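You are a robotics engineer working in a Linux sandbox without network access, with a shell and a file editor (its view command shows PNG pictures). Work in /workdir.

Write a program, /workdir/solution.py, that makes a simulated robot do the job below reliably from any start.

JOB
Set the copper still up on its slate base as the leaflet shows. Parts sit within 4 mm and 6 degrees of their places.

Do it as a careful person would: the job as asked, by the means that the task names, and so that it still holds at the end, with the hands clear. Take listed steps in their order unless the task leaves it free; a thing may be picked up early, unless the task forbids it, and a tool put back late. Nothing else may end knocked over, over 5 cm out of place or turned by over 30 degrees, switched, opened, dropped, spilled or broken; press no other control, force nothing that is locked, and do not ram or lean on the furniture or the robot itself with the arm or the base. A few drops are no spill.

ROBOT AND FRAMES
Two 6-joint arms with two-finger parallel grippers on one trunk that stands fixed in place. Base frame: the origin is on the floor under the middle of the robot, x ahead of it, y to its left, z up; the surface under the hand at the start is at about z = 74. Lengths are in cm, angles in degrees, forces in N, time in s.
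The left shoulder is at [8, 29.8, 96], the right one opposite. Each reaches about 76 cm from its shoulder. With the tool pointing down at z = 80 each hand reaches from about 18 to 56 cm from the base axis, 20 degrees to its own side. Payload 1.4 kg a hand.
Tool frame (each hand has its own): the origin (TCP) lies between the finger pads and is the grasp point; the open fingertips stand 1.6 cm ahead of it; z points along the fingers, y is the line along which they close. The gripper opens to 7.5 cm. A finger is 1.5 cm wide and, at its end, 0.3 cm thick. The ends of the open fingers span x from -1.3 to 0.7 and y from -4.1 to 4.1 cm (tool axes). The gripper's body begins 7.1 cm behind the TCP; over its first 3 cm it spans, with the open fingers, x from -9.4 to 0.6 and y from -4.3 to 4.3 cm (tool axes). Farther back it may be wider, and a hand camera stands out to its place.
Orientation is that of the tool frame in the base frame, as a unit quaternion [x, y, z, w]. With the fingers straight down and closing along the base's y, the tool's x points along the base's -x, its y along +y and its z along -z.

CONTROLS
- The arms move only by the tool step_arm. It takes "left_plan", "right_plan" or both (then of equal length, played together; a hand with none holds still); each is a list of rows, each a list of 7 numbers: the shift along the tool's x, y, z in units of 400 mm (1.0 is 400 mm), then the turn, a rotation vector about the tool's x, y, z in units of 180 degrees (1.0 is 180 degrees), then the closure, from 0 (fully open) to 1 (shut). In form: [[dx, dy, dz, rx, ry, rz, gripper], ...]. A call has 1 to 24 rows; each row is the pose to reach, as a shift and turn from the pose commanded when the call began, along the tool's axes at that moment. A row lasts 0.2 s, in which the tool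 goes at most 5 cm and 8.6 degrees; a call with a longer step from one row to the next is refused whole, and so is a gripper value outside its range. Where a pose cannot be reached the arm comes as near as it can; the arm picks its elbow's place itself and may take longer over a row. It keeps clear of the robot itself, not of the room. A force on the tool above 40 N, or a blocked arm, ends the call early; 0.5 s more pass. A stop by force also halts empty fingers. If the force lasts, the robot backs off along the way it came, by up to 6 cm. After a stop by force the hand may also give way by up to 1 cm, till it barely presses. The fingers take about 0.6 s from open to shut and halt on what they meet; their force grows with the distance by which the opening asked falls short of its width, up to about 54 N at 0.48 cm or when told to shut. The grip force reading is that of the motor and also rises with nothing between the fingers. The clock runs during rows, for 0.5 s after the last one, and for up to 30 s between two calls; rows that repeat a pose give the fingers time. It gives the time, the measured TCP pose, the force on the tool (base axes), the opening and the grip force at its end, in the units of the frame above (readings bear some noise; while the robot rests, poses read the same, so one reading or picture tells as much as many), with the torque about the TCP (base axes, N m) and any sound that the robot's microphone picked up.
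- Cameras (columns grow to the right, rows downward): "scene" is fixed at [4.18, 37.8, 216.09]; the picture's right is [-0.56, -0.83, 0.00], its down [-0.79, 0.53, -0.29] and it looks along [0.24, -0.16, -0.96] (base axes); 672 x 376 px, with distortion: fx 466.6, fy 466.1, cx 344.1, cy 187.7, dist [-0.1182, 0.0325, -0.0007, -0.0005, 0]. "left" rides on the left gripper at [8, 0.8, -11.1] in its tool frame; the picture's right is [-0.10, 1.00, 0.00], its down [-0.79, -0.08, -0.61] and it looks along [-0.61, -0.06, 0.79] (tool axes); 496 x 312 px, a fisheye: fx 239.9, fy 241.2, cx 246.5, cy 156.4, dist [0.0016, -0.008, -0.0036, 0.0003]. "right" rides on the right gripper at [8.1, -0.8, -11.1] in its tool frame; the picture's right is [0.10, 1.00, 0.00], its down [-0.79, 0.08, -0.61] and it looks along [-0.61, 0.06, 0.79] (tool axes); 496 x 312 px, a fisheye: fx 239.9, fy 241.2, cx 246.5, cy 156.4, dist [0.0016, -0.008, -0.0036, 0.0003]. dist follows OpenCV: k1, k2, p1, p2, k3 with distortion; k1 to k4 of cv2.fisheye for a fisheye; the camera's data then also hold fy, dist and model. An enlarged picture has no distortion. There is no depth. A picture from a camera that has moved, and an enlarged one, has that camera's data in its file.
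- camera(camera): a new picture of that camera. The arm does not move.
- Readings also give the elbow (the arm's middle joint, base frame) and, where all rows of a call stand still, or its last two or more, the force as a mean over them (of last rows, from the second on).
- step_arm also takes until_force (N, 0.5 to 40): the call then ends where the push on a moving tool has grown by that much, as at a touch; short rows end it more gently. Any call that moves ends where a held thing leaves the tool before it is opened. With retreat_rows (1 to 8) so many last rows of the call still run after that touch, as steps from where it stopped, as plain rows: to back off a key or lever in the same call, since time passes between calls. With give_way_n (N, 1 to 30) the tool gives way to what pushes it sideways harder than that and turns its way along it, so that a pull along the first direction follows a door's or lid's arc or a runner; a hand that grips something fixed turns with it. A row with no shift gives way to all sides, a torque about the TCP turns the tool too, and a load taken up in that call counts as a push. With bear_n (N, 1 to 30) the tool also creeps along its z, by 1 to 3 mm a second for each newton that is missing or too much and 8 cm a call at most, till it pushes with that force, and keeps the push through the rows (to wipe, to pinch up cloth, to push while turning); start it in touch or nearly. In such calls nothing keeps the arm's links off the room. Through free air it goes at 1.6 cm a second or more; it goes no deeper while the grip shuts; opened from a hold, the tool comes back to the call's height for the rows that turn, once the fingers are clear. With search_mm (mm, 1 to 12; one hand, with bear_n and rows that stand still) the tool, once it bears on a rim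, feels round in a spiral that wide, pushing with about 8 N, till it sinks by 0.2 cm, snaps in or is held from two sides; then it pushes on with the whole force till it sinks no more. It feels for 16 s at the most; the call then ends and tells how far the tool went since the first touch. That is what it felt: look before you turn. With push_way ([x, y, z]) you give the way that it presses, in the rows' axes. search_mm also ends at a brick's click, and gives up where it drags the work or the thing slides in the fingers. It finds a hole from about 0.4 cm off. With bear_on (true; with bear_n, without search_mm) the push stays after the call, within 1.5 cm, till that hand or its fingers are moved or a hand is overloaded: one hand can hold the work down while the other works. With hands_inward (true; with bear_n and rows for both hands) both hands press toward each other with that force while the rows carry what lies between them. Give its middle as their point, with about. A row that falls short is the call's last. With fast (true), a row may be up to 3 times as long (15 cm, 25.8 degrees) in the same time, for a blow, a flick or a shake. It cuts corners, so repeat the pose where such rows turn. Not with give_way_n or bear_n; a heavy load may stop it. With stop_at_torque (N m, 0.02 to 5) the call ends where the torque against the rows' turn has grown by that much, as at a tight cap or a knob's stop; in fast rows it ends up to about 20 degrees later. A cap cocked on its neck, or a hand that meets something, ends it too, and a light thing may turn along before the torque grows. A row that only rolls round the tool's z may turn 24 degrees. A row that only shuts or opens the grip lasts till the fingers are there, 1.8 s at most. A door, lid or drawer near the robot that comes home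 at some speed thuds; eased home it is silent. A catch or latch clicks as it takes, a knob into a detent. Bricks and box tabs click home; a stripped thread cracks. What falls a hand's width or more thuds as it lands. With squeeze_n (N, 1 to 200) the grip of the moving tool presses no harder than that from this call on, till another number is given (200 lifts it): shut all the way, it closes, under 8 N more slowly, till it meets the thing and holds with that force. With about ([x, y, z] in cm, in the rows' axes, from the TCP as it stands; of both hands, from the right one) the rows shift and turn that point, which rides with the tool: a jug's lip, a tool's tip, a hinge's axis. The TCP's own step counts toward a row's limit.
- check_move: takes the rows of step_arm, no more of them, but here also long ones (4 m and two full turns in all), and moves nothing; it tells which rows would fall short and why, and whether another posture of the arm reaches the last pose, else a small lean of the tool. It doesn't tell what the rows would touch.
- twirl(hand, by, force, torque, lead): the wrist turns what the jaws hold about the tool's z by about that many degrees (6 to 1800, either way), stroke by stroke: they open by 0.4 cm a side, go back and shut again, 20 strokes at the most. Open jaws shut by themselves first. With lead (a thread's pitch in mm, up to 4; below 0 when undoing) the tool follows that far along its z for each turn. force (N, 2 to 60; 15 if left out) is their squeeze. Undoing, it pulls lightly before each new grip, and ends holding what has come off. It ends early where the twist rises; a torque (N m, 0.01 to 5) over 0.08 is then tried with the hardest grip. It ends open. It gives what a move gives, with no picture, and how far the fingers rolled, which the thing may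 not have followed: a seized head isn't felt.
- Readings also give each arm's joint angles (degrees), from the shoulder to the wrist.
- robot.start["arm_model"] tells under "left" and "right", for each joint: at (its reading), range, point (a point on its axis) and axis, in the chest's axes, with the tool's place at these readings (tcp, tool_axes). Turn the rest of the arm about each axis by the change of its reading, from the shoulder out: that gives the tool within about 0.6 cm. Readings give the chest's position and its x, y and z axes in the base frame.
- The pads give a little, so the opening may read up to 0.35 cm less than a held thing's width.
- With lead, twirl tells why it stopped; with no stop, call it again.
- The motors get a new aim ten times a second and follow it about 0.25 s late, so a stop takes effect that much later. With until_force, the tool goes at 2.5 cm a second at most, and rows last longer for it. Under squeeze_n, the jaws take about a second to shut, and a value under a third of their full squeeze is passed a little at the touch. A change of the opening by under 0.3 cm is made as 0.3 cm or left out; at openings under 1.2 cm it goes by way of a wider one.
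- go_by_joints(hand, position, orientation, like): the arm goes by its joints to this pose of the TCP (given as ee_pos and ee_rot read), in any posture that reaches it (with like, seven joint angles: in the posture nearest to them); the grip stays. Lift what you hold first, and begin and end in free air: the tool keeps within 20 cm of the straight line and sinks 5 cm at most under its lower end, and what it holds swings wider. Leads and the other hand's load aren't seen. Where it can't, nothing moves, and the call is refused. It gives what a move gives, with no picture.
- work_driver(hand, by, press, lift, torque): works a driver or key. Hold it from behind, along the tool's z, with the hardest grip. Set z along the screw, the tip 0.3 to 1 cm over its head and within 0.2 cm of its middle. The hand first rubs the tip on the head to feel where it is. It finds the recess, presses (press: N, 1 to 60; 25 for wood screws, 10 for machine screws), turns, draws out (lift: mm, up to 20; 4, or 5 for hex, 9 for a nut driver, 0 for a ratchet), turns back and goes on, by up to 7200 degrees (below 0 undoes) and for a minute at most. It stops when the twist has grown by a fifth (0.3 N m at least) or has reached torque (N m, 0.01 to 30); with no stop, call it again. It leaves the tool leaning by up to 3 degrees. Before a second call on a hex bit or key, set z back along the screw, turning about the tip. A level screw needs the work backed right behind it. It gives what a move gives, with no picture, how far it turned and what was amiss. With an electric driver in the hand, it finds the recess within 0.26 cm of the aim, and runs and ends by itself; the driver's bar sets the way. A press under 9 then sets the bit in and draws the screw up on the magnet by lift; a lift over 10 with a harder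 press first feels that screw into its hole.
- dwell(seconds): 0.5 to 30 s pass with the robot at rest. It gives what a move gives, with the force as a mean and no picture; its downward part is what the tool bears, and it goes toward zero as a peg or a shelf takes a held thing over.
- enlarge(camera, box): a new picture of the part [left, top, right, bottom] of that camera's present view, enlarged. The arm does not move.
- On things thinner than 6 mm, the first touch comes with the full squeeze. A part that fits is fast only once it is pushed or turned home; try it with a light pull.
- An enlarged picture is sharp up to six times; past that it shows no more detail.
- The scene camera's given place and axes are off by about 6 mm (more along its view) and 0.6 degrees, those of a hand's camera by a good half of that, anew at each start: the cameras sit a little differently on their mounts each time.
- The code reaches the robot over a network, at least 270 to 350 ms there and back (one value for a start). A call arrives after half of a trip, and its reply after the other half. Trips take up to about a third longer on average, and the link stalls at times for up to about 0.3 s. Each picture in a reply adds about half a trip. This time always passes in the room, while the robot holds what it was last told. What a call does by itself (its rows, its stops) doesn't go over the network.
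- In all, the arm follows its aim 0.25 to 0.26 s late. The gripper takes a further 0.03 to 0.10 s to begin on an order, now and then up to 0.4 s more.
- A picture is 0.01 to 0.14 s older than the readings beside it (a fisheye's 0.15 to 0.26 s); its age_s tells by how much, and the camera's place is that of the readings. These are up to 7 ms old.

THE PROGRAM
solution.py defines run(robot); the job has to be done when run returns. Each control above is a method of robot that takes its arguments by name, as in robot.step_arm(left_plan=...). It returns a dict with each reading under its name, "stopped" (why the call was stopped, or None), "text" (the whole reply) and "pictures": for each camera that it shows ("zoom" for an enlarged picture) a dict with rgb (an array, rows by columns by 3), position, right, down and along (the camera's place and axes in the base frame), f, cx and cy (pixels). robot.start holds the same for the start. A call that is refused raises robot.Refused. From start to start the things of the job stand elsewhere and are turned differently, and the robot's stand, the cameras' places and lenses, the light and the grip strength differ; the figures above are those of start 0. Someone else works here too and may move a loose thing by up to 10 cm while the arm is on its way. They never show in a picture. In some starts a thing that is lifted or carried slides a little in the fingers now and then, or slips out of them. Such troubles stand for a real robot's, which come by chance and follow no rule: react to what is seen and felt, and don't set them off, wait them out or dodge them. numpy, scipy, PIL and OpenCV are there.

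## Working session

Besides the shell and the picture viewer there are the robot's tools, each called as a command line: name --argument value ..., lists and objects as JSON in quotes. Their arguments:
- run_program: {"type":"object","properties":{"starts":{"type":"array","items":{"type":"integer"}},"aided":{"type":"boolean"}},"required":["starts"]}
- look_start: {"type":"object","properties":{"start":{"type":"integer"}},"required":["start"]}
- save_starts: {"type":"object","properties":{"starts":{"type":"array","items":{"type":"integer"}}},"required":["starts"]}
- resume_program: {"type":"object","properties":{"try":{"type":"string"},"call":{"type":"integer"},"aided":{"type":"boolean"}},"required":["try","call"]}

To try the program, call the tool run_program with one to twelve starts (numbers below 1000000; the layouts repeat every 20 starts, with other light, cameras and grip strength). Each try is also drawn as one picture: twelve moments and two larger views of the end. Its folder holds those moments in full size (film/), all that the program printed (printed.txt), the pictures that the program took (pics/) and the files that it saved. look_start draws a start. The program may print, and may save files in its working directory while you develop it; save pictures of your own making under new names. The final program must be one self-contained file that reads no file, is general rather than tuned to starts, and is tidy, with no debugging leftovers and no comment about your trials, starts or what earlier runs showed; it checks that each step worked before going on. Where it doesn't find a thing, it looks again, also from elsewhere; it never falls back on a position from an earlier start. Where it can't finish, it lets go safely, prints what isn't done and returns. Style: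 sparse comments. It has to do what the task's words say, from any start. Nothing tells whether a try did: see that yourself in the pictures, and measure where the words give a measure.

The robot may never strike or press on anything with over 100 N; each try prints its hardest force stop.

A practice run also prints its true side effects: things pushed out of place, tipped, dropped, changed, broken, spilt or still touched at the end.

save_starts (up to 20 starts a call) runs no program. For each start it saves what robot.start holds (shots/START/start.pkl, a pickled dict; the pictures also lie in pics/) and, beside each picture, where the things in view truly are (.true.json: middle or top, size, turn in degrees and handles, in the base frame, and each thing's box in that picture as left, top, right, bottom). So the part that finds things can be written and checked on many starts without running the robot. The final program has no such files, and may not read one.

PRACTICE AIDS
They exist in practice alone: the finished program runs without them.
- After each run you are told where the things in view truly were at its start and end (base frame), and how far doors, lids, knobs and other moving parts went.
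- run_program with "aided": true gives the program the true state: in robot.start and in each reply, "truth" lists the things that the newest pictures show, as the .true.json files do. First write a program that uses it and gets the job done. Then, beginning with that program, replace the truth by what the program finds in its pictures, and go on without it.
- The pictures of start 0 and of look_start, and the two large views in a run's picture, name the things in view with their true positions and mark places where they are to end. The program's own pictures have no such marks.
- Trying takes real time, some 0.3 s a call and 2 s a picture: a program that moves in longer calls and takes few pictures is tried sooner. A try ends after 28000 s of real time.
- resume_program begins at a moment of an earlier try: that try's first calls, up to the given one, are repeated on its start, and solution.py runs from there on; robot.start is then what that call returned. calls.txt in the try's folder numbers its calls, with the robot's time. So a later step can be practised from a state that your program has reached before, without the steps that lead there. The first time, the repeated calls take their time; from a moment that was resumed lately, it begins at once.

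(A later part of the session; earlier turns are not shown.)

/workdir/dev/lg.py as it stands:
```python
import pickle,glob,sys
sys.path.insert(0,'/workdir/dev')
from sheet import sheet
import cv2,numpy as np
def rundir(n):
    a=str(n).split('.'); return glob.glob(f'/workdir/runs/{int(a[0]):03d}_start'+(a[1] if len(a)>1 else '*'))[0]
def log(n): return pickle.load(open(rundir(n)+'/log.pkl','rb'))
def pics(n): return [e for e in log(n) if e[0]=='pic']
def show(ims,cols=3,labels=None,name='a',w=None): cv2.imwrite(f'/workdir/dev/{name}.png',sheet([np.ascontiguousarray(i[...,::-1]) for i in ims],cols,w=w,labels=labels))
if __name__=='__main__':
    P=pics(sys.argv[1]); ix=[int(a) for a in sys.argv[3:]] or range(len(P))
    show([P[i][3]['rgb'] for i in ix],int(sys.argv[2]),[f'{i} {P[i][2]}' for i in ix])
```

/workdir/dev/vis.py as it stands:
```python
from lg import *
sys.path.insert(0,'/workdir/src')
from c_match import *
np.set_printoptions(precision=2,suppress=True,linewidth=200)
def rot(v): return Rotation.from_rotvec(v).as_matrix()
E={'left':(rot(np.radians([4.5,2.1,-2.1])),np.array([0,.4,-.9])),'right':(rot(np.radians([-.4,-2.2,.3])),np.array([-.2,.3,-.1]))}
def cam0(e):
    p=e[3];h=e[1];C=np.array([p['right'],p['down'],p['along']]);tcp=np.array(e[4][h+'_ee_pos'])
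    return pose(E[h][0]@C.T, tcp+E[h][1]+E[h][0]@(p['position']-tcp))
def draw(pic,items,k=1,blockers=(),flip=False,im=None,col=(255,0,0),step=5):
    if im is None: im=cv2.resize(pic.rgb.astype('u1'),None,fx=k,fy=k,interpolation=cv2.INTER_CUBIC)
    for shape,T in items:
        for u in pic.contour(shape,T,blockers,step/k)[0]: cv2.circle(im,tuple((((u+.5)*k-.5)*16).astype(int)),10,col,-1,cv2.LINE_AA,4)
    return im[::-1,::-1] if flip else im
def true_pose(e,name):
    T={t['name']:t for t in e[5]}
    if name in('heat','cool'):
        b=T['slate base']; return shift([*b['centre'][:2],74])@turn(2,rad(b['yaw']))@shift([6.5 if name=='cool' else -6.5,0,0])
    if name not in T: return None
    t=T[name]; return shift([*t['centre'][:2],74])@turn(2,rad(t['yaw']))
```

run_program --starts '[0,1,2,9,10,12]' --aided true

```text
start 0: the program ran to its end; ended at 233 s after 113 calls; force stops 0; side effects: none; picture: runs/013_start0/film.png
truly, at the start (base frame, cm): slate base middle [53.5, 6.7, 75.2], turned 143.0 degrees; spirit burner middle [33.3, 41.5, 75.8], turned -35.0 degrees; low tripod middle [45.6, 34.0, 76.7], turned 91.0 degrees; copper pot middle [48.3, 55.9, 77.3], turned -78.0 degrees; steam plate middle [64.3, 28.6, 75.3], turned -153.0 degrees; copper column middle [36.1, 52.7, 76.9], turned 178.0 degrees; lavender basket middle [54.5, 29.1, 76.2], turned 83.0 degrees; copper dome middle [35.8, 30.5, 76.9], turned 87.0 degrees; blue bottle middle [54.1, -13.7, 76.7], turned 143.0 degrees; bottle funnel middle [44.2, -22.4, 75.6], turned 10.0 degrees; tall tripod middle [32.8, -39.9, 78.9], turned 75.0 degrees; cooling bucket middle [51.6, -27.7, 77.5], turned 74.0 degrees; cooling coil middle [29.8, -10.6, 78.9], turned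 115.0 degrees; swan-neck pipe middle [34.3, 10.6, 78.0], turned -97.0 degrees; dial thermometer middle [52.3, -38.7, 75.3], turned -81.0 degrees; parts block middle [34.0, -25.0, 75.0], turned -90.0 degrees
truly, at the end (base frame, cm): slate base middle [53.5, 6.7, 75.2], turned 143.0 degrees; spirit burner middle [33.3, 41.5, 75.8], turned -35.0 degrees; low tripod middle [45.6, 34.0, 76.7], turned 91.0 degrees; copper pot middle [48.3, 55.9, 77.3], turned -78.0 degrees; steam plate middle [64.3, 28.6, 75.3], turned -153.0 degrees; copper column middle [36.1, 52.7, 76.9], turned 178.0 degrees; lavender basket middle [54.5, 29.1, 76.2], turned 83.0 degrees; copper dome middle [35.8, 30.5, 76.9], turned 87.0 degrees; blue bottle middle [54.1, -13.7, 76.7], turned 143.0 degrees; bottle funnel middle [44.2, -22.4, 75.6], turned 10.0 degrees; tall tripod middle [32.8, -39.9, 78.9], turned 75.0 degrees; cooling bucket middle [51.6, -27.7, 77.5], turned 74.0 degrees; cooling coil middle [29.8, -10.6, 78.9], turned 115.0 degrees; swan-neck pipe middle [34.3, 10.6, 78.0], turned -97.0 degrees; dial thermometer middle [52.3, -38.7, 75.3], turned -81.0 degrees; parts block middle [34.0, -25.0, 75.0], turned -90.0 degrees

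start 1: the program ran to its end; ended at 229 s after 114 calls; force stops 0; side effects: none; picture: runs/013_start1/film.png
truly, at the start (base frame, cm): slate base middle [58.5, 4.8, 75.2], turned -93.0 degrees; spirit burner middle [30.5, 43.3, 75.8], turned 124.0 degrees; low tripod middle [41.3, 39.4, 76.7], turned 119.0 degrees; copper pot middle [62.6, 25.8, 77.3], turned -82.0 degrees; steam plate middle [26.3, 16.9, 75.3], turned 150.0 degrees; copper column middle [57.6, 41.2, 76.9], turned -91.0 degrees; lavender basket middle [29.4, -9.6, 76.2], turned 123.0 degrees; copper dome middle [50.3, 58.3, 76.9], turned 22.0 degrees; blue bottle middle [51.9, -42.4, 76.7], turned -110.0 degrees; bottle funnel middle [45.1, -6.6, 75.6], turned 84.0 degrees; tall tripod middle [54.0, -31.0, 78.9], turned -147.0 degrees; cooling bucket middle [54.5, -18.1, 77.5], turned -53.0 degrees; cooling coil middle [43.0, -32.7, 78.9], turned 68.0 degrees; swan-neck pipe middle [41.6, 7.3, 78.0], turned -105.0 degrees; dial thermometer middle [43.6, -13.2, 75.3], turned 155.0 degrees; parts block middle [34.0, -25.0, 75.0], turned -90.0 degrees
truly, at the end (base frame, cm): slate base middle [58.5, 4.8, 75.2], turned -93.0 degrees; spirit burner middle [30.5, 43.3, 75.8], turned 124.0 degrees; low tripod middle [41.3, 39.4, 76.7], turned 119.0 degrees; copper pot middle [62.6, 25.8, 77.3], turned -82.0 degrees; steam plate middle [26.3, 16.9, 75.3], turned 150.0 degrees; copper column middle [57.6, 41.2, 76.9], turned -91.0 degrees; lavender basket middle [29.4, -9.6, 76.2], turned 123.0 degrees; copper dome middle [50.3, 58.3, 76.9], turned 22.0 degrees; blue bottle middle [51.9, -42.4, 76.7], turned -110.0 degrees; bottle funnel middle [45.1, -6.6, 75.6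], turned 84.0 degrees; tall tripod middle [54.0, -31.0, 78.9], turned -147.0 degrees; cooling bucket middle [54.5, -18.1, 77.5], turned -53.0 degrees; cooling coil middle [43.0, -32.7, 78.9], turned 68.0 degrees; swan-neck pipe middle [41.6, 7.3, 78.0], turned -105.0 degrees; dial thermometer middle [43.6, -13.2, 75.3], turned 155.0 degrees; parts block middle [34.0, -25.0, 75.0], turned -90.0 degrees

start 2: the program ran to its end; ended at 203 s after 101 calls; force stops 0; side effects: none; picture: runs/013_start2/film.png
truly, at the start (base frame, cm): slate base middle [51.0, -6.7, 75.2], turned -92.0 degrees; spirit burner middle [31.1, 13.2, 75.8], turned 5.0 degrees; low tripod middle [34.2, 21.4, 76.7], turned -125.0 degrees; copper pot middle [42.3, 34.8, 77.3], turned 122.0 degrees; steam plate middle [46.2, 18.8, 75.3], turned -45.0 degrees; copper column middle [62.6, 28.3, 76.9], turned -56.0 degrees; lavender basket middle [53.6, 32.3, 76.2], turned 41.0 degrees; copper dome middle [28.4, 37.5, 76.9], turned 90.0 degrees; blue bottle middle [40.8, -6.1, 76.7], turned 152.0 degrees; bottle funnel middle [49.4, -48.0, 75.6], turned -174.0 degrees; tall tripod middle [46.0, -34.3, 78.9], turned 113.0 degrees; cooling bucket middle [61.7, -38.5, 77.5], turned -34.0 degrees; cooling coil middle [67.8, -14.0, 78.9], turned -67.0 degrees; swan-neck pipe middle [32.6, -3.0, 78.0], turned -91.0 degrees; dial thermometer middle [55.7, -25.7, 75.3], turned 30.0 degrees; parts block middle [34.0, -30.0, 75.0], turned -90.0 degrees
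truly, at the end (base frame, cm): slate base middle [51.0, -6.7, 75.2], turned -92.0 degrees; spirit burner middle [31.1, 13.2, 75.8], turned 5.0 degrees; low tripod middle [34.2, 21.4, 76.7], turned -125.0 degrees; copper pot middle [42.3, 34.8, 77.3], turned 122.0 degrees; steam plate middle [46.2, 18.8, 75.3], turned -45.0 degrees; copper column middle [62.6, 28.3, 76.9], turned -56.0 degrees; lavender basket middle [53.6, 32.3, 76.2], turned 41.0 degrees; copper dome middle [28.4, 37.5, 76.9], turned 90.0 degrees; blue bottle middle [40.8, -6.1, 76.7], turned 152.0 degrees; bottle funnel middle [49.4, -48.0, 75.6], turned -174.0 degrees; tall tripod middle [46.0, -34.3, 78.9], turned 113.0 degrees; cooling bucket middle [61.7, -38.5, 77.5], turned -34.0 degrees; cooling coil middle [67.8, -14.0, 78.9], turned -67.0 degrees; swan-neck pipe middle [32.6, -3.0, 78.0], turned -91.0 degrees; dial thermometer middle [55.7, -25.7, 75.3], turned 30.0 degrees; parts block middle [34.0, -30.0, 75.0], turned -90.0 degrees

start 9: the program ran to its end; ended at 189 s after 101 calls; force stops 0; side effects: none; picture: runs/013_start9/film.png
truly, at the start (base frame, cm): slate base middle [43.2, -1.3, 75.2], turned -81.0 degrees; spirit burner middle [26.4, 36.2, 75.8], turned 86.0 degrees; low tripod middle [56.3, 38.8, 76.7], turned -82.0 degrees; copper pot middle [51.3, 20.2, 77.3], turned -169.0 degrees; steam plate middle [58.1, 30.9, 75.3], turned 8.0 degrees; copper column middle [35.1, 19.2, 76.9], turned 136.0 degrees; lavender basket middle [47.7, 47.2, 76.2], turned 25.0 degrees; copper dome middle [36.3, 31.9, 76.9], turned 7.0 degrees; blue bottle middle [40.1, -33.3, 76.7], turned 97.0 degrees; bottle funnel middle [30.3, -44.5, 75.6],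 turned 133.0 degrees; tall tripod middle [64.4, -21.9, 78.9], turned 73.0 degrees; cooling bucket middle [41.6, -22.1, 77.5], turned -153.0 degrees; cooling coil middle [29.2, -11.1, 78.9], turned -29.0 degrees; swan-neck pipe middle [30.4, 3.0, 78.0], turned -89.0 degrees; dial thermometer middle [52.5, -47.0, 75.3], turned -178.0 degrees; parts block middle [29.0, -30.0, 75.0], turned -90.0 degrees
truly, at the end (base frame, cm): slate base middle [43.2, -1.3, 75.2], turned -81.0 degrees; spirit burner middle [26.4, 36.2, 75.8], turned 86.0 degrees; low tripod middle [56.3, 38.8, 76.7], turned -82.0 degrees; copper pot middle [51.3, 20.2, 77.3], turned -169.0 degrees; steam plate middle [58.1, 30.9, 75.3], turned 8.0 degrees; copper column middle [35.1, 19.2, 76.9], turned 136.0 degrees; lavender basket middle [47.7, 47.2, 76.2], turned 25.0 degrees; copper dome middle [36.3, 31.9, 76.9], turned 7.0 degrees; blue bottle middle [40.1, -33.3, 76.7], turned 97.0 degrees; bottle funnel middle [30.3, -44.5, 75.6], turned 133.0 degrees; tall tripod middle [64.4, -21.9, 78.9], turned 73.0 degrees; cooling bucket middle [41.6, -22.1, 77.5], turned -153.0 degrees; cooling coil middle [29.2, -11.1, 78.9], turned -29.0 degrees; swan-neck pipe middle [30.4, 3.0, 78.0], turned -89.0 degrees; dial thermometer middle [52.5, -47.0, 75.3], turned -178.0 degrees; parts block middle [29.0, -30.0, 75.0], turned -90.0 degrees

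start 10: the program ran to its end; ended at 219 s after 112 calls; force stops 0; side effects: none; picture: runs/013_start10/film.png
truly, at the start (base frame, cm): slate base middle [53.7, 9.8, 75.2], turned 177.0 degrees; spirit burner middle [31.8, 27.0, 75.8], turned 167.0 degrees; low tripod middle [41.6, 39.0, 76.7], turned 163.0 degrees; copper pot middle [41.9, 27.0, 77.3], turned 132.0 degrees; steam plate middle [51.2, 55.3, 75.3], turned 100.0 degrees; copper column middle [31.6, 56.0, 76.9], turned 163.0 degrees; lavender basket middle [60.7, 36.9, 76.2], turned 100.0 degrees; copper dome middle [57.1, 26.3, 76.9], turned -157.0 degrees; blue bottle middle [41.6, -8.5, 76.7], turned 14.0 degrees; bottle funnel middle [46.5, -35.3, 75.6], turned -177.0 degrees; tall tripod middle [61.7, -4.9, 78.9], turned 126.0 degrees; cooling bucket middle [54.5, -14.2, 77.5], turned 75.0 degrees; cooling coil middle [59.7, -23.1, 78.9], turned 59.0 degrees; swan-neck pipe middle [33.0, -3.7, 78.0], turned -74.0 degrees; dial thermometer middle [55.6, -29.6, 75.3], turned -174.0 degrees; parts block middle [34.0, -25.0, 75.0], turned -90.0 degrees
truly, at the end (base frame, cm): slate base middle [53.7, 9.8, 75.2], turned 177.0 degrees; spirit burner middle [31.8, 27.0, 75.8], turned 167.0 degrees; low tripod middle [41.6, 39.0, 76.7], turned 163.0 degrees; copper pot middle [41.9, 27.0, 77.3], turned 132.0 degrees; steam plate middle [51.2, 55.3, 75.3], turned 100.0 degrees; copper column middle [31.6, 56.0, 76.9], turned 163.0 degrees; lavender basket middle [60.7, 36.9, 76.2], turned 100.0 degrees; copper dome middle [57.1, 26.3, 76.9], turned -157.0 degrees; blue bottle middle [41.6, -8.5, 76.7], turned 14.0 degrees; bottle funnel middle [46.5, -35.3, 75.6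], turned -177.0 degrees; tall tripod middle [61.7, -4.9, 78.9], turned 126.0 degrees; cooling bucket middle [54.5, -14.2, 77.5], turned 75.0 degrees; cooling coil middle [59.7, -23.1, 78.9], turned 59.0 degrees; swan-neck pipe middle [33.0, -3.7, 78.0], turned -74.0 degrees; dial thermometer middle [55.6, -29.6, 75.3], turned -174.0 degrees; parts block middle [34.0, -25.0, 75.0], turned -90.0 degrees

start 12: the program ran to its end; ended at 224 s after 110 calls; force stops 0; side effects: none; picture: runs/013_start12/film.png
truly, at the start (base frame, cm): slate base middle [52.6, 18.4, 75.2], turned -85.0 degrees; spirit burner middle [24.3, 21.5, 75.8], turned -133.0 degrees; low tripod middle [51.4, 59.6, 76.7], turned -161.0 degrees; copper pot middle [52.8, 42.1, 77.3], turned 71.0 degrees; steam plate middle [37.5, 60.2, 75.3], turned -126.0 degrees; copper column middle [39.5, 50.1, 76.9], turned -18.0 degrees; lavender basket middle [31.9, 36.1, 76.2], turned -143.0 degrees; copper dome middle [26.5, 57.9, 76.9], turned -45.0 degrees; blue bottle middle [52.0, -4.6, 76.7], turned 85.0 degrees; bottle funnel middle [69.8, -1.0, 75.6], turned 97.0 degrees; tall tripod middle [51.7, -26.8, 78.9], turned -76.0 degrees; cooling bucket middle [60.1, -1.8, 77.5], turned 5.0 degrees; cooling coil middle [31.4, -28.1, 78.9], turned 45.0 degrees; swan-neck pipe middle [32.4, 10.1, 78.0], turned -93.0 degrees; dial thermometer middle [43.9, -1.1, 75.3], turned 158.0 degrees; parts block middle [29.0, -10.0, 75.0], turned -90.0 degrees
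truly, at the end (base frame, cm): slate base middle [52.6, 18.4, 75.2], turned -85.0 degrees; spirit burner middle [24.3, 21.5, 75.8], turned -133.0 degrees; low tripod middle [51.4, 59.6, 76.7], turned -161.0 degrees; copper pot middle [52.8, 42.1, 77.3], turned 71.0 degrees; steam plate middle [37.5, 60.2, 75.3], turned -126.0 degrees; copper column middle [30.6, 55.0, 76.9], turned -37.0 degrees; lavender basket middle [31.9, 36.1, 76.2], turned -143.0 degrees; copper dome middle [26.2, 58.7, 76.9], turned -35.0 degrees; blue bottle middle [52.0, -4.6, 76.7], turned 85.0 degrees; bottle funnel middle [69.8, -1.0, 75.6], turned 97.0 degrees; tall tripod middle [51.7, -26.8, 78.9], turned -76.0 degrees; cooling bucket middle [60.1, -1.8, 77.5], turned 5.0 degrees; cooling coil middle [31.4, -28.1, 78.9], turned 45.0 degrees; swan-neck pipe middle [32.4, 10.1, 78.0], turned -93.0 degrees; dial thermometer middle [43.9, -1.1, 75.3], turned 158.0 degrees; parts block middle [29.0, -10.0, 75.0], turned -90.0 degrees
coil no clear way
```

```bash
cd /workdir/dev; python3 - <<'E'
from vis import *
for s in (0,1,2,9,10,12):
    L=log(f'13.{s}')
    print(s,' '.join(f"{e['arm'][0]}:{e['sc'][0][0][:5]}{int(e['sc'][0][1]*100)}" for e in L if e['sc']))
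L=log('13.1')+log('13.10')
sel=[e for e in L if e['tag'][0] in('pipe','coil') and e['tag'][1]!=60][:12]
show([e['shot']['rgb'][::-1,::-1] for e in sel],4,[str(e['tag']) for e in sel],w=420)
E
```

```text
0 l:base69 l:base66 l:base69 l:base65 l:steam66 l:baske65 l:dome59 l:low t70 l:colum59 l:pot56 l:base61 l:base62 l:steam69 l:baske42 l:low t67 l:burne49 l:colum77 l:pot59 r:base74 r:base71 r:base71 r:base73 r:tall 75 r:therm63 r:bucke67 r:funne63 r:bottl80 r:base66 r:base59 r:tall 72 r:therm60 r:bucke80 r:bottl73
1 l:base60 l:base62 l:base56 l:base70 l:steam77 l:pot57 l:low t78 l:colum71 l:burne59 l:dome63 l:base62 l:base59 l:pot61 l:low t71 l:colum74 l:dome61 r:base66 r:base66 r:base72 r:base74 r:bottl76 r:tall 78 r:bucke60 r:therm63 r:baske72 r:funne80 r:base52 r:base63 r:bottl76 r:tall 75 r:bucke84 r:therm52 r:baske56 r:funne56
2 l:base64 l:base62 l:base65 l:base60 l:burne56 l:steam61 l:low t60 l:baske60 l:pot55 l:dome50 l:base61 l:base64 l:steam60 l:colum75 l:baske44 l:pot55 l:dome60 r:base64 r:base65 r:base69 r:base64 r:funne72 r:therm55 r:bottl71 r:base54 r:base65 r:funne57 r:bucke64 r:tall 61 r:therm41
9 l:base71 l:base65 l:base68 l:base62 l:colum64 l:pot60 l:steam74 l:dome56 l:low t74 l:baske77 l:base63 l:base63 l:colum80 l:pot72 l:steam61 l:dome53 l:burne52 l:low t72 l:baske55 r:base64 r:base63 r:base65 r:base63 r:therm62 r:funne62 r:bottl79 r:bucke74 r:tall 72 r:base66 r:therm59 r:funne56 r:bottl76 r:bucke77 r:tall 70
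10 l:base63 l:base64 l:base65 l:base67 l:dome56 l:burne59 l:pot57 l:baske74 l:low t75 l:colum60 l:base56 l:base52 l:dome60 l:burne54 l:baske55 l:low t65 l:steam60 r:base73 r:base72 r:base66 r:base62 r:funne80 r:therm40 r:bucke74 r:bottl73 r:tall 72 r:base63 r:base70 r:funne56 r:therm54 r:bucke76 r:bottl67 r:tall 64
12 l:base69 l:base65 l:base60 l:base69 l:burne61 l:baske77 l:pot54 l:colum71 l:dome61 l:low t74 l:steam66 l:base63 l:base63 l:burne53 l:baske54 l:pot64 l:dome67 l:low t70 l:steam73 r:base62 r:base57 r:base57 r:base59 r:tall 61 r:bottl65 r:therm59 r:funne59 r:base74 r:base62 r:tall 60 r:bottl66 r:bucke63 r:therm49
```

View /workdir/dev/a.png

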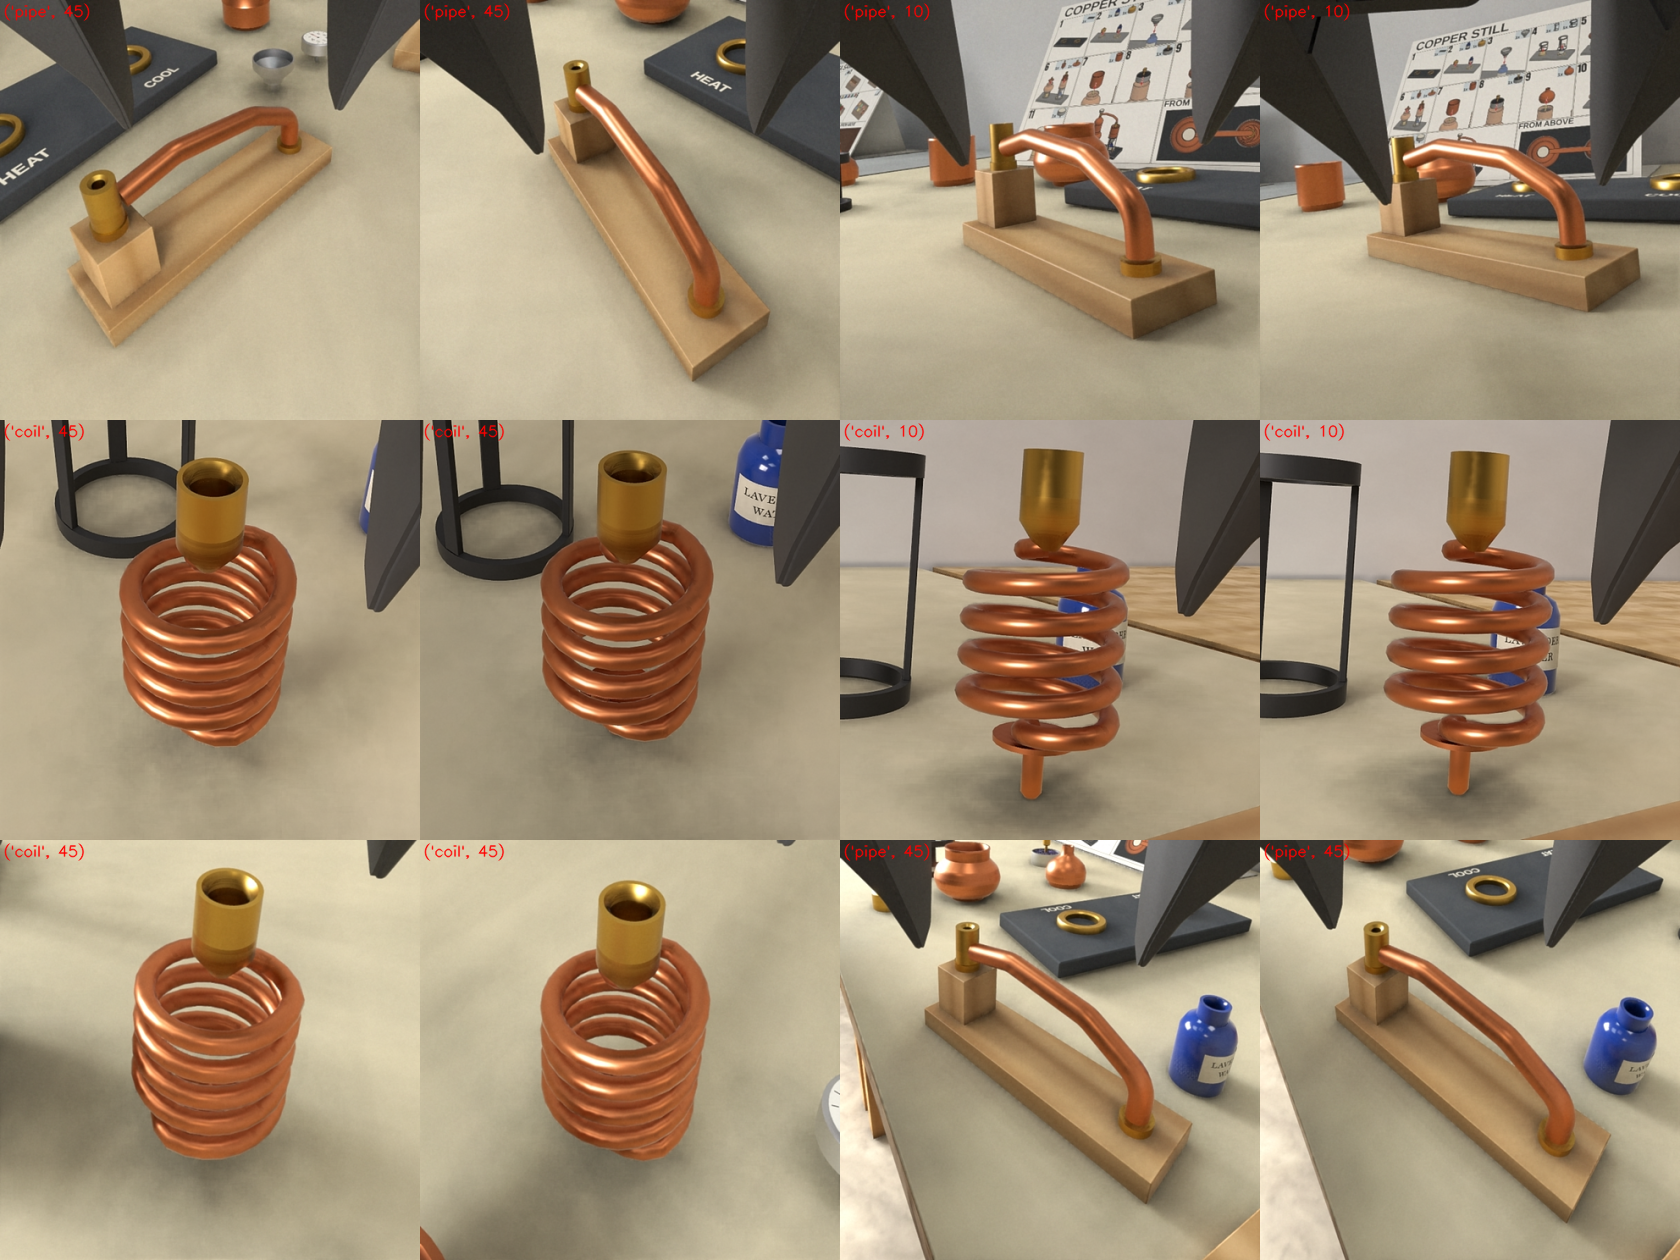

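```bash
cd /workdir; ls; wc -l src/*.py; ls dev; cat dev/build.sh; cat src/a_kin.py
```

```text
dev
pics
runs
shots
solution.py
src
start0
  114 src/a_kin.py
  139 src/b_solids.py
  142 src/c_match.py
   84 src/d_parts.py
  226 src/e_belief.py
   81 src/f_room.py
   82 src/g_see.py
  868 total
a.png
b.png
b1.pkl
b1.py
build.sh
c.png
e1.py
e2.py
e3.py
e4.py
e5.py
e6.py
f1.pkl
f1.py
f2.py
fake.py
fing.py
geo.py
h1.py
h2.py
kin.py
km.py
leaf.png
leaf.py
lg.py
names.py
ov.py
ov0.png
ov1.png
ov2.png
ov3.png
reach.py
rect.py
refine.py
shapes0.py
sheet.py
t.py
vis.py
x0.py
#!/bin/bash
# build.sh last_module_letter extra files...
cd /workdir/src; last=$1; shift
(for f in [a-$last]_*.py; do grep -v '  # dev$' $f; done; for f in "$@"; do echo; echo; grep -v '  # dev$' /workdir/dev/$f; done) > /workdir/solution.py
python3 -c "import ast;ast.parse(open('/workdir/solution.py').read())" && wc -l /workdir/solution.py
"""Sets up the copper still: finds the parts by their outlines and seats each under camera guidance."""
from functools import lru_cache

import cv2
import numpy as np
from scipy.spatial import ConvexHull
from scipy.spatial.transform import Rotation

cv2.setNumThreads(1)
rad = np.radians
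norm = np.linalg.norm
UP = np.array([0.0, 0.0, 1.0])
TABLE = 74.0


# ---------------------------------------------------------------- poses (4 x 4, cm)

def unit(v):
    v = np.asarray(v, float)
    return v / np.maximum(norm(v, axis=-1, keepdims=True), 1e-12)


def shift(v):
    v = np.asarray(v, float)
    T = np.zeros(v.shape[:-1] + (4, 4)) + np.eye(4)
    T[..., :3, 3] = v
    return T


def turn(axis, angle):
    T = shift(np.zeros(np.shape(angle) + (3,)))
    j, k = (axis + 1) % 3, (axis + 2) % 3
    T[..., j, j] = T[..., k, k] = np.cos(angle)
    T[..., k, j] = np.sin(angle)
    T[..., j, k] = -np.sin(angle)
    return T


def pose(R, p):
    T = shift(p)
    T[..., :3, :3] = R
    return T


def inv(T):
    R = np.swapaxes(T[..., :3, :3], -1, -2)
    return pose(R, -(R @ T[..., :3, 3:])[..., 0])


def apply(T, points):
    return np.asarray(points, float) @ np.swapaxes(T[..., :3, :3], -1, -2) + (T[..., None, :3, 3] if T.ndim > 2 else T[:3, 3])


def nudge(T, twist):
    """T turned about its own origin by twist[:3] and shifted by twist[3:], both in the outer axes."""
    twist = np.asarray(twist, float)
    return pose(Rotation.from_rotvec(twist[..., :3]).as_matrix() @ T[..., :3, :3], T[..., :3, 3] + twist[..., 3:])


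def gap(A, B):
    """The twist that nudges A onto B."""
    R = B[..., :3, :3] @ np.swapaxes(A[..., :3, :3], -1, -2)
    return np.concatenate([Rotation.from_matrix(R).as_rotvec(), B[..., :3, 3] - A[..., :3, 3]], -1)


def angle(a, b):
    return np.degrees(np.arccos(np.clip((unit(a) * unit(b)).sum(-1), -1, 1)))


# ---------------------------------------------------------------- arm kinematics

SIDE = {"left": 1.0, "right": -1.0}
UPPER, FORE, FORE_UP, LINK = 26.4, np.hypot(24.5, 6.0), np.arctan2(6.0, 24.5), 7.4
WRIST = np.array([-4.4, 0.0, -16.63])
FLIP = np.diag([-1.0, 1.0, -1.0, 1.0])
Q_LO = rad([-140, -88, 14, -88, -88, -118])
Q_HI = rad([140, 118, 175, 88, 88, 118])


def aim(heading, tilt):
    """The tool leaning by tilt from straight down toward heading, its fingers closing level."""
    return turn(2, heading) @ turn(1, -np.asarray(tilt, float)) @ FLIP


def links(side, q):
    """Shoulder, elbow and the two wrist joints, and the pitch of the link between these."""
    a, q2, q4, q5 = np.moveaxis(q, -1, 0)[:4]
    fore = q2 + q4 - np.pi / 2
    pitch = fore + q5 - np.pi / 2
    r = np.cumsum([2 + 0 * a, UPPER * np.sin(q2), FORE * np.cos(FORE_UP - fore), -LINK * np.sin(pitch)], 0)
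    z = np.cumsum([96 + 0 * a, UPPER * np.cos(q2), FORE * np.sin(FORE_UP - fore), -LINK * np.cos(pitch)], 0)
    return np.stack([6 + r * np.cos(a), 30 * side + r * np.sin(a), z], -1), pitch


def fk(side, q):
    points, pitch = links(side, q)
    R = turn(2, q[..., 0]) @ turn(1, pitch) @ turn(0, q[..., 4]) @ turn(2, q[..., 5]) @ FLIP
    return shift(points[3]) @ R @ shift(-WRIST)


def ik(side, T):
    """Joints for a tool pose, and the stretch (cm) that is left in the arm."""
    w = T[..., :3, 3] + T[..., :3, :3] @ WRIST - [6, 30 * side, 96]
    a = np.arctan2(w[..., 1], w[..., 0])
    M = turn(2, -a) @ T @ FLIP
    pitch = np.arctan2(M[..., 0, 2], M[..., 2, 2])
    r = np.hypot(w[..., 0], w[..., 1]) - 2 + LINK * np.sin(pitch)
    z = w[..., 2] + LINK * np.cos(pitch)
    d = np.hypot(r, z)
    bend = np.arccos(np.clip((d * d - UPPER ** 2 - FORE ** 2) / (2 * UPPER * FORE), -1, 1))
    q2 = np.arctan2(r, z) - np.arctan2(FORE * np.sin(bend), UPPER + FORE * np.cos(bend))
    q4 = bend + FORE_UP
    return np.stack([a, q2, q4, pitch - q2 - q4 + np.pi, -np.arcsin(np.clip(M[..., 1, 2], -1, 1)),
                     np.arctan2(M[..., 1, 0], M[..., 1, 1])], -1), UPPER + FORE - d
```

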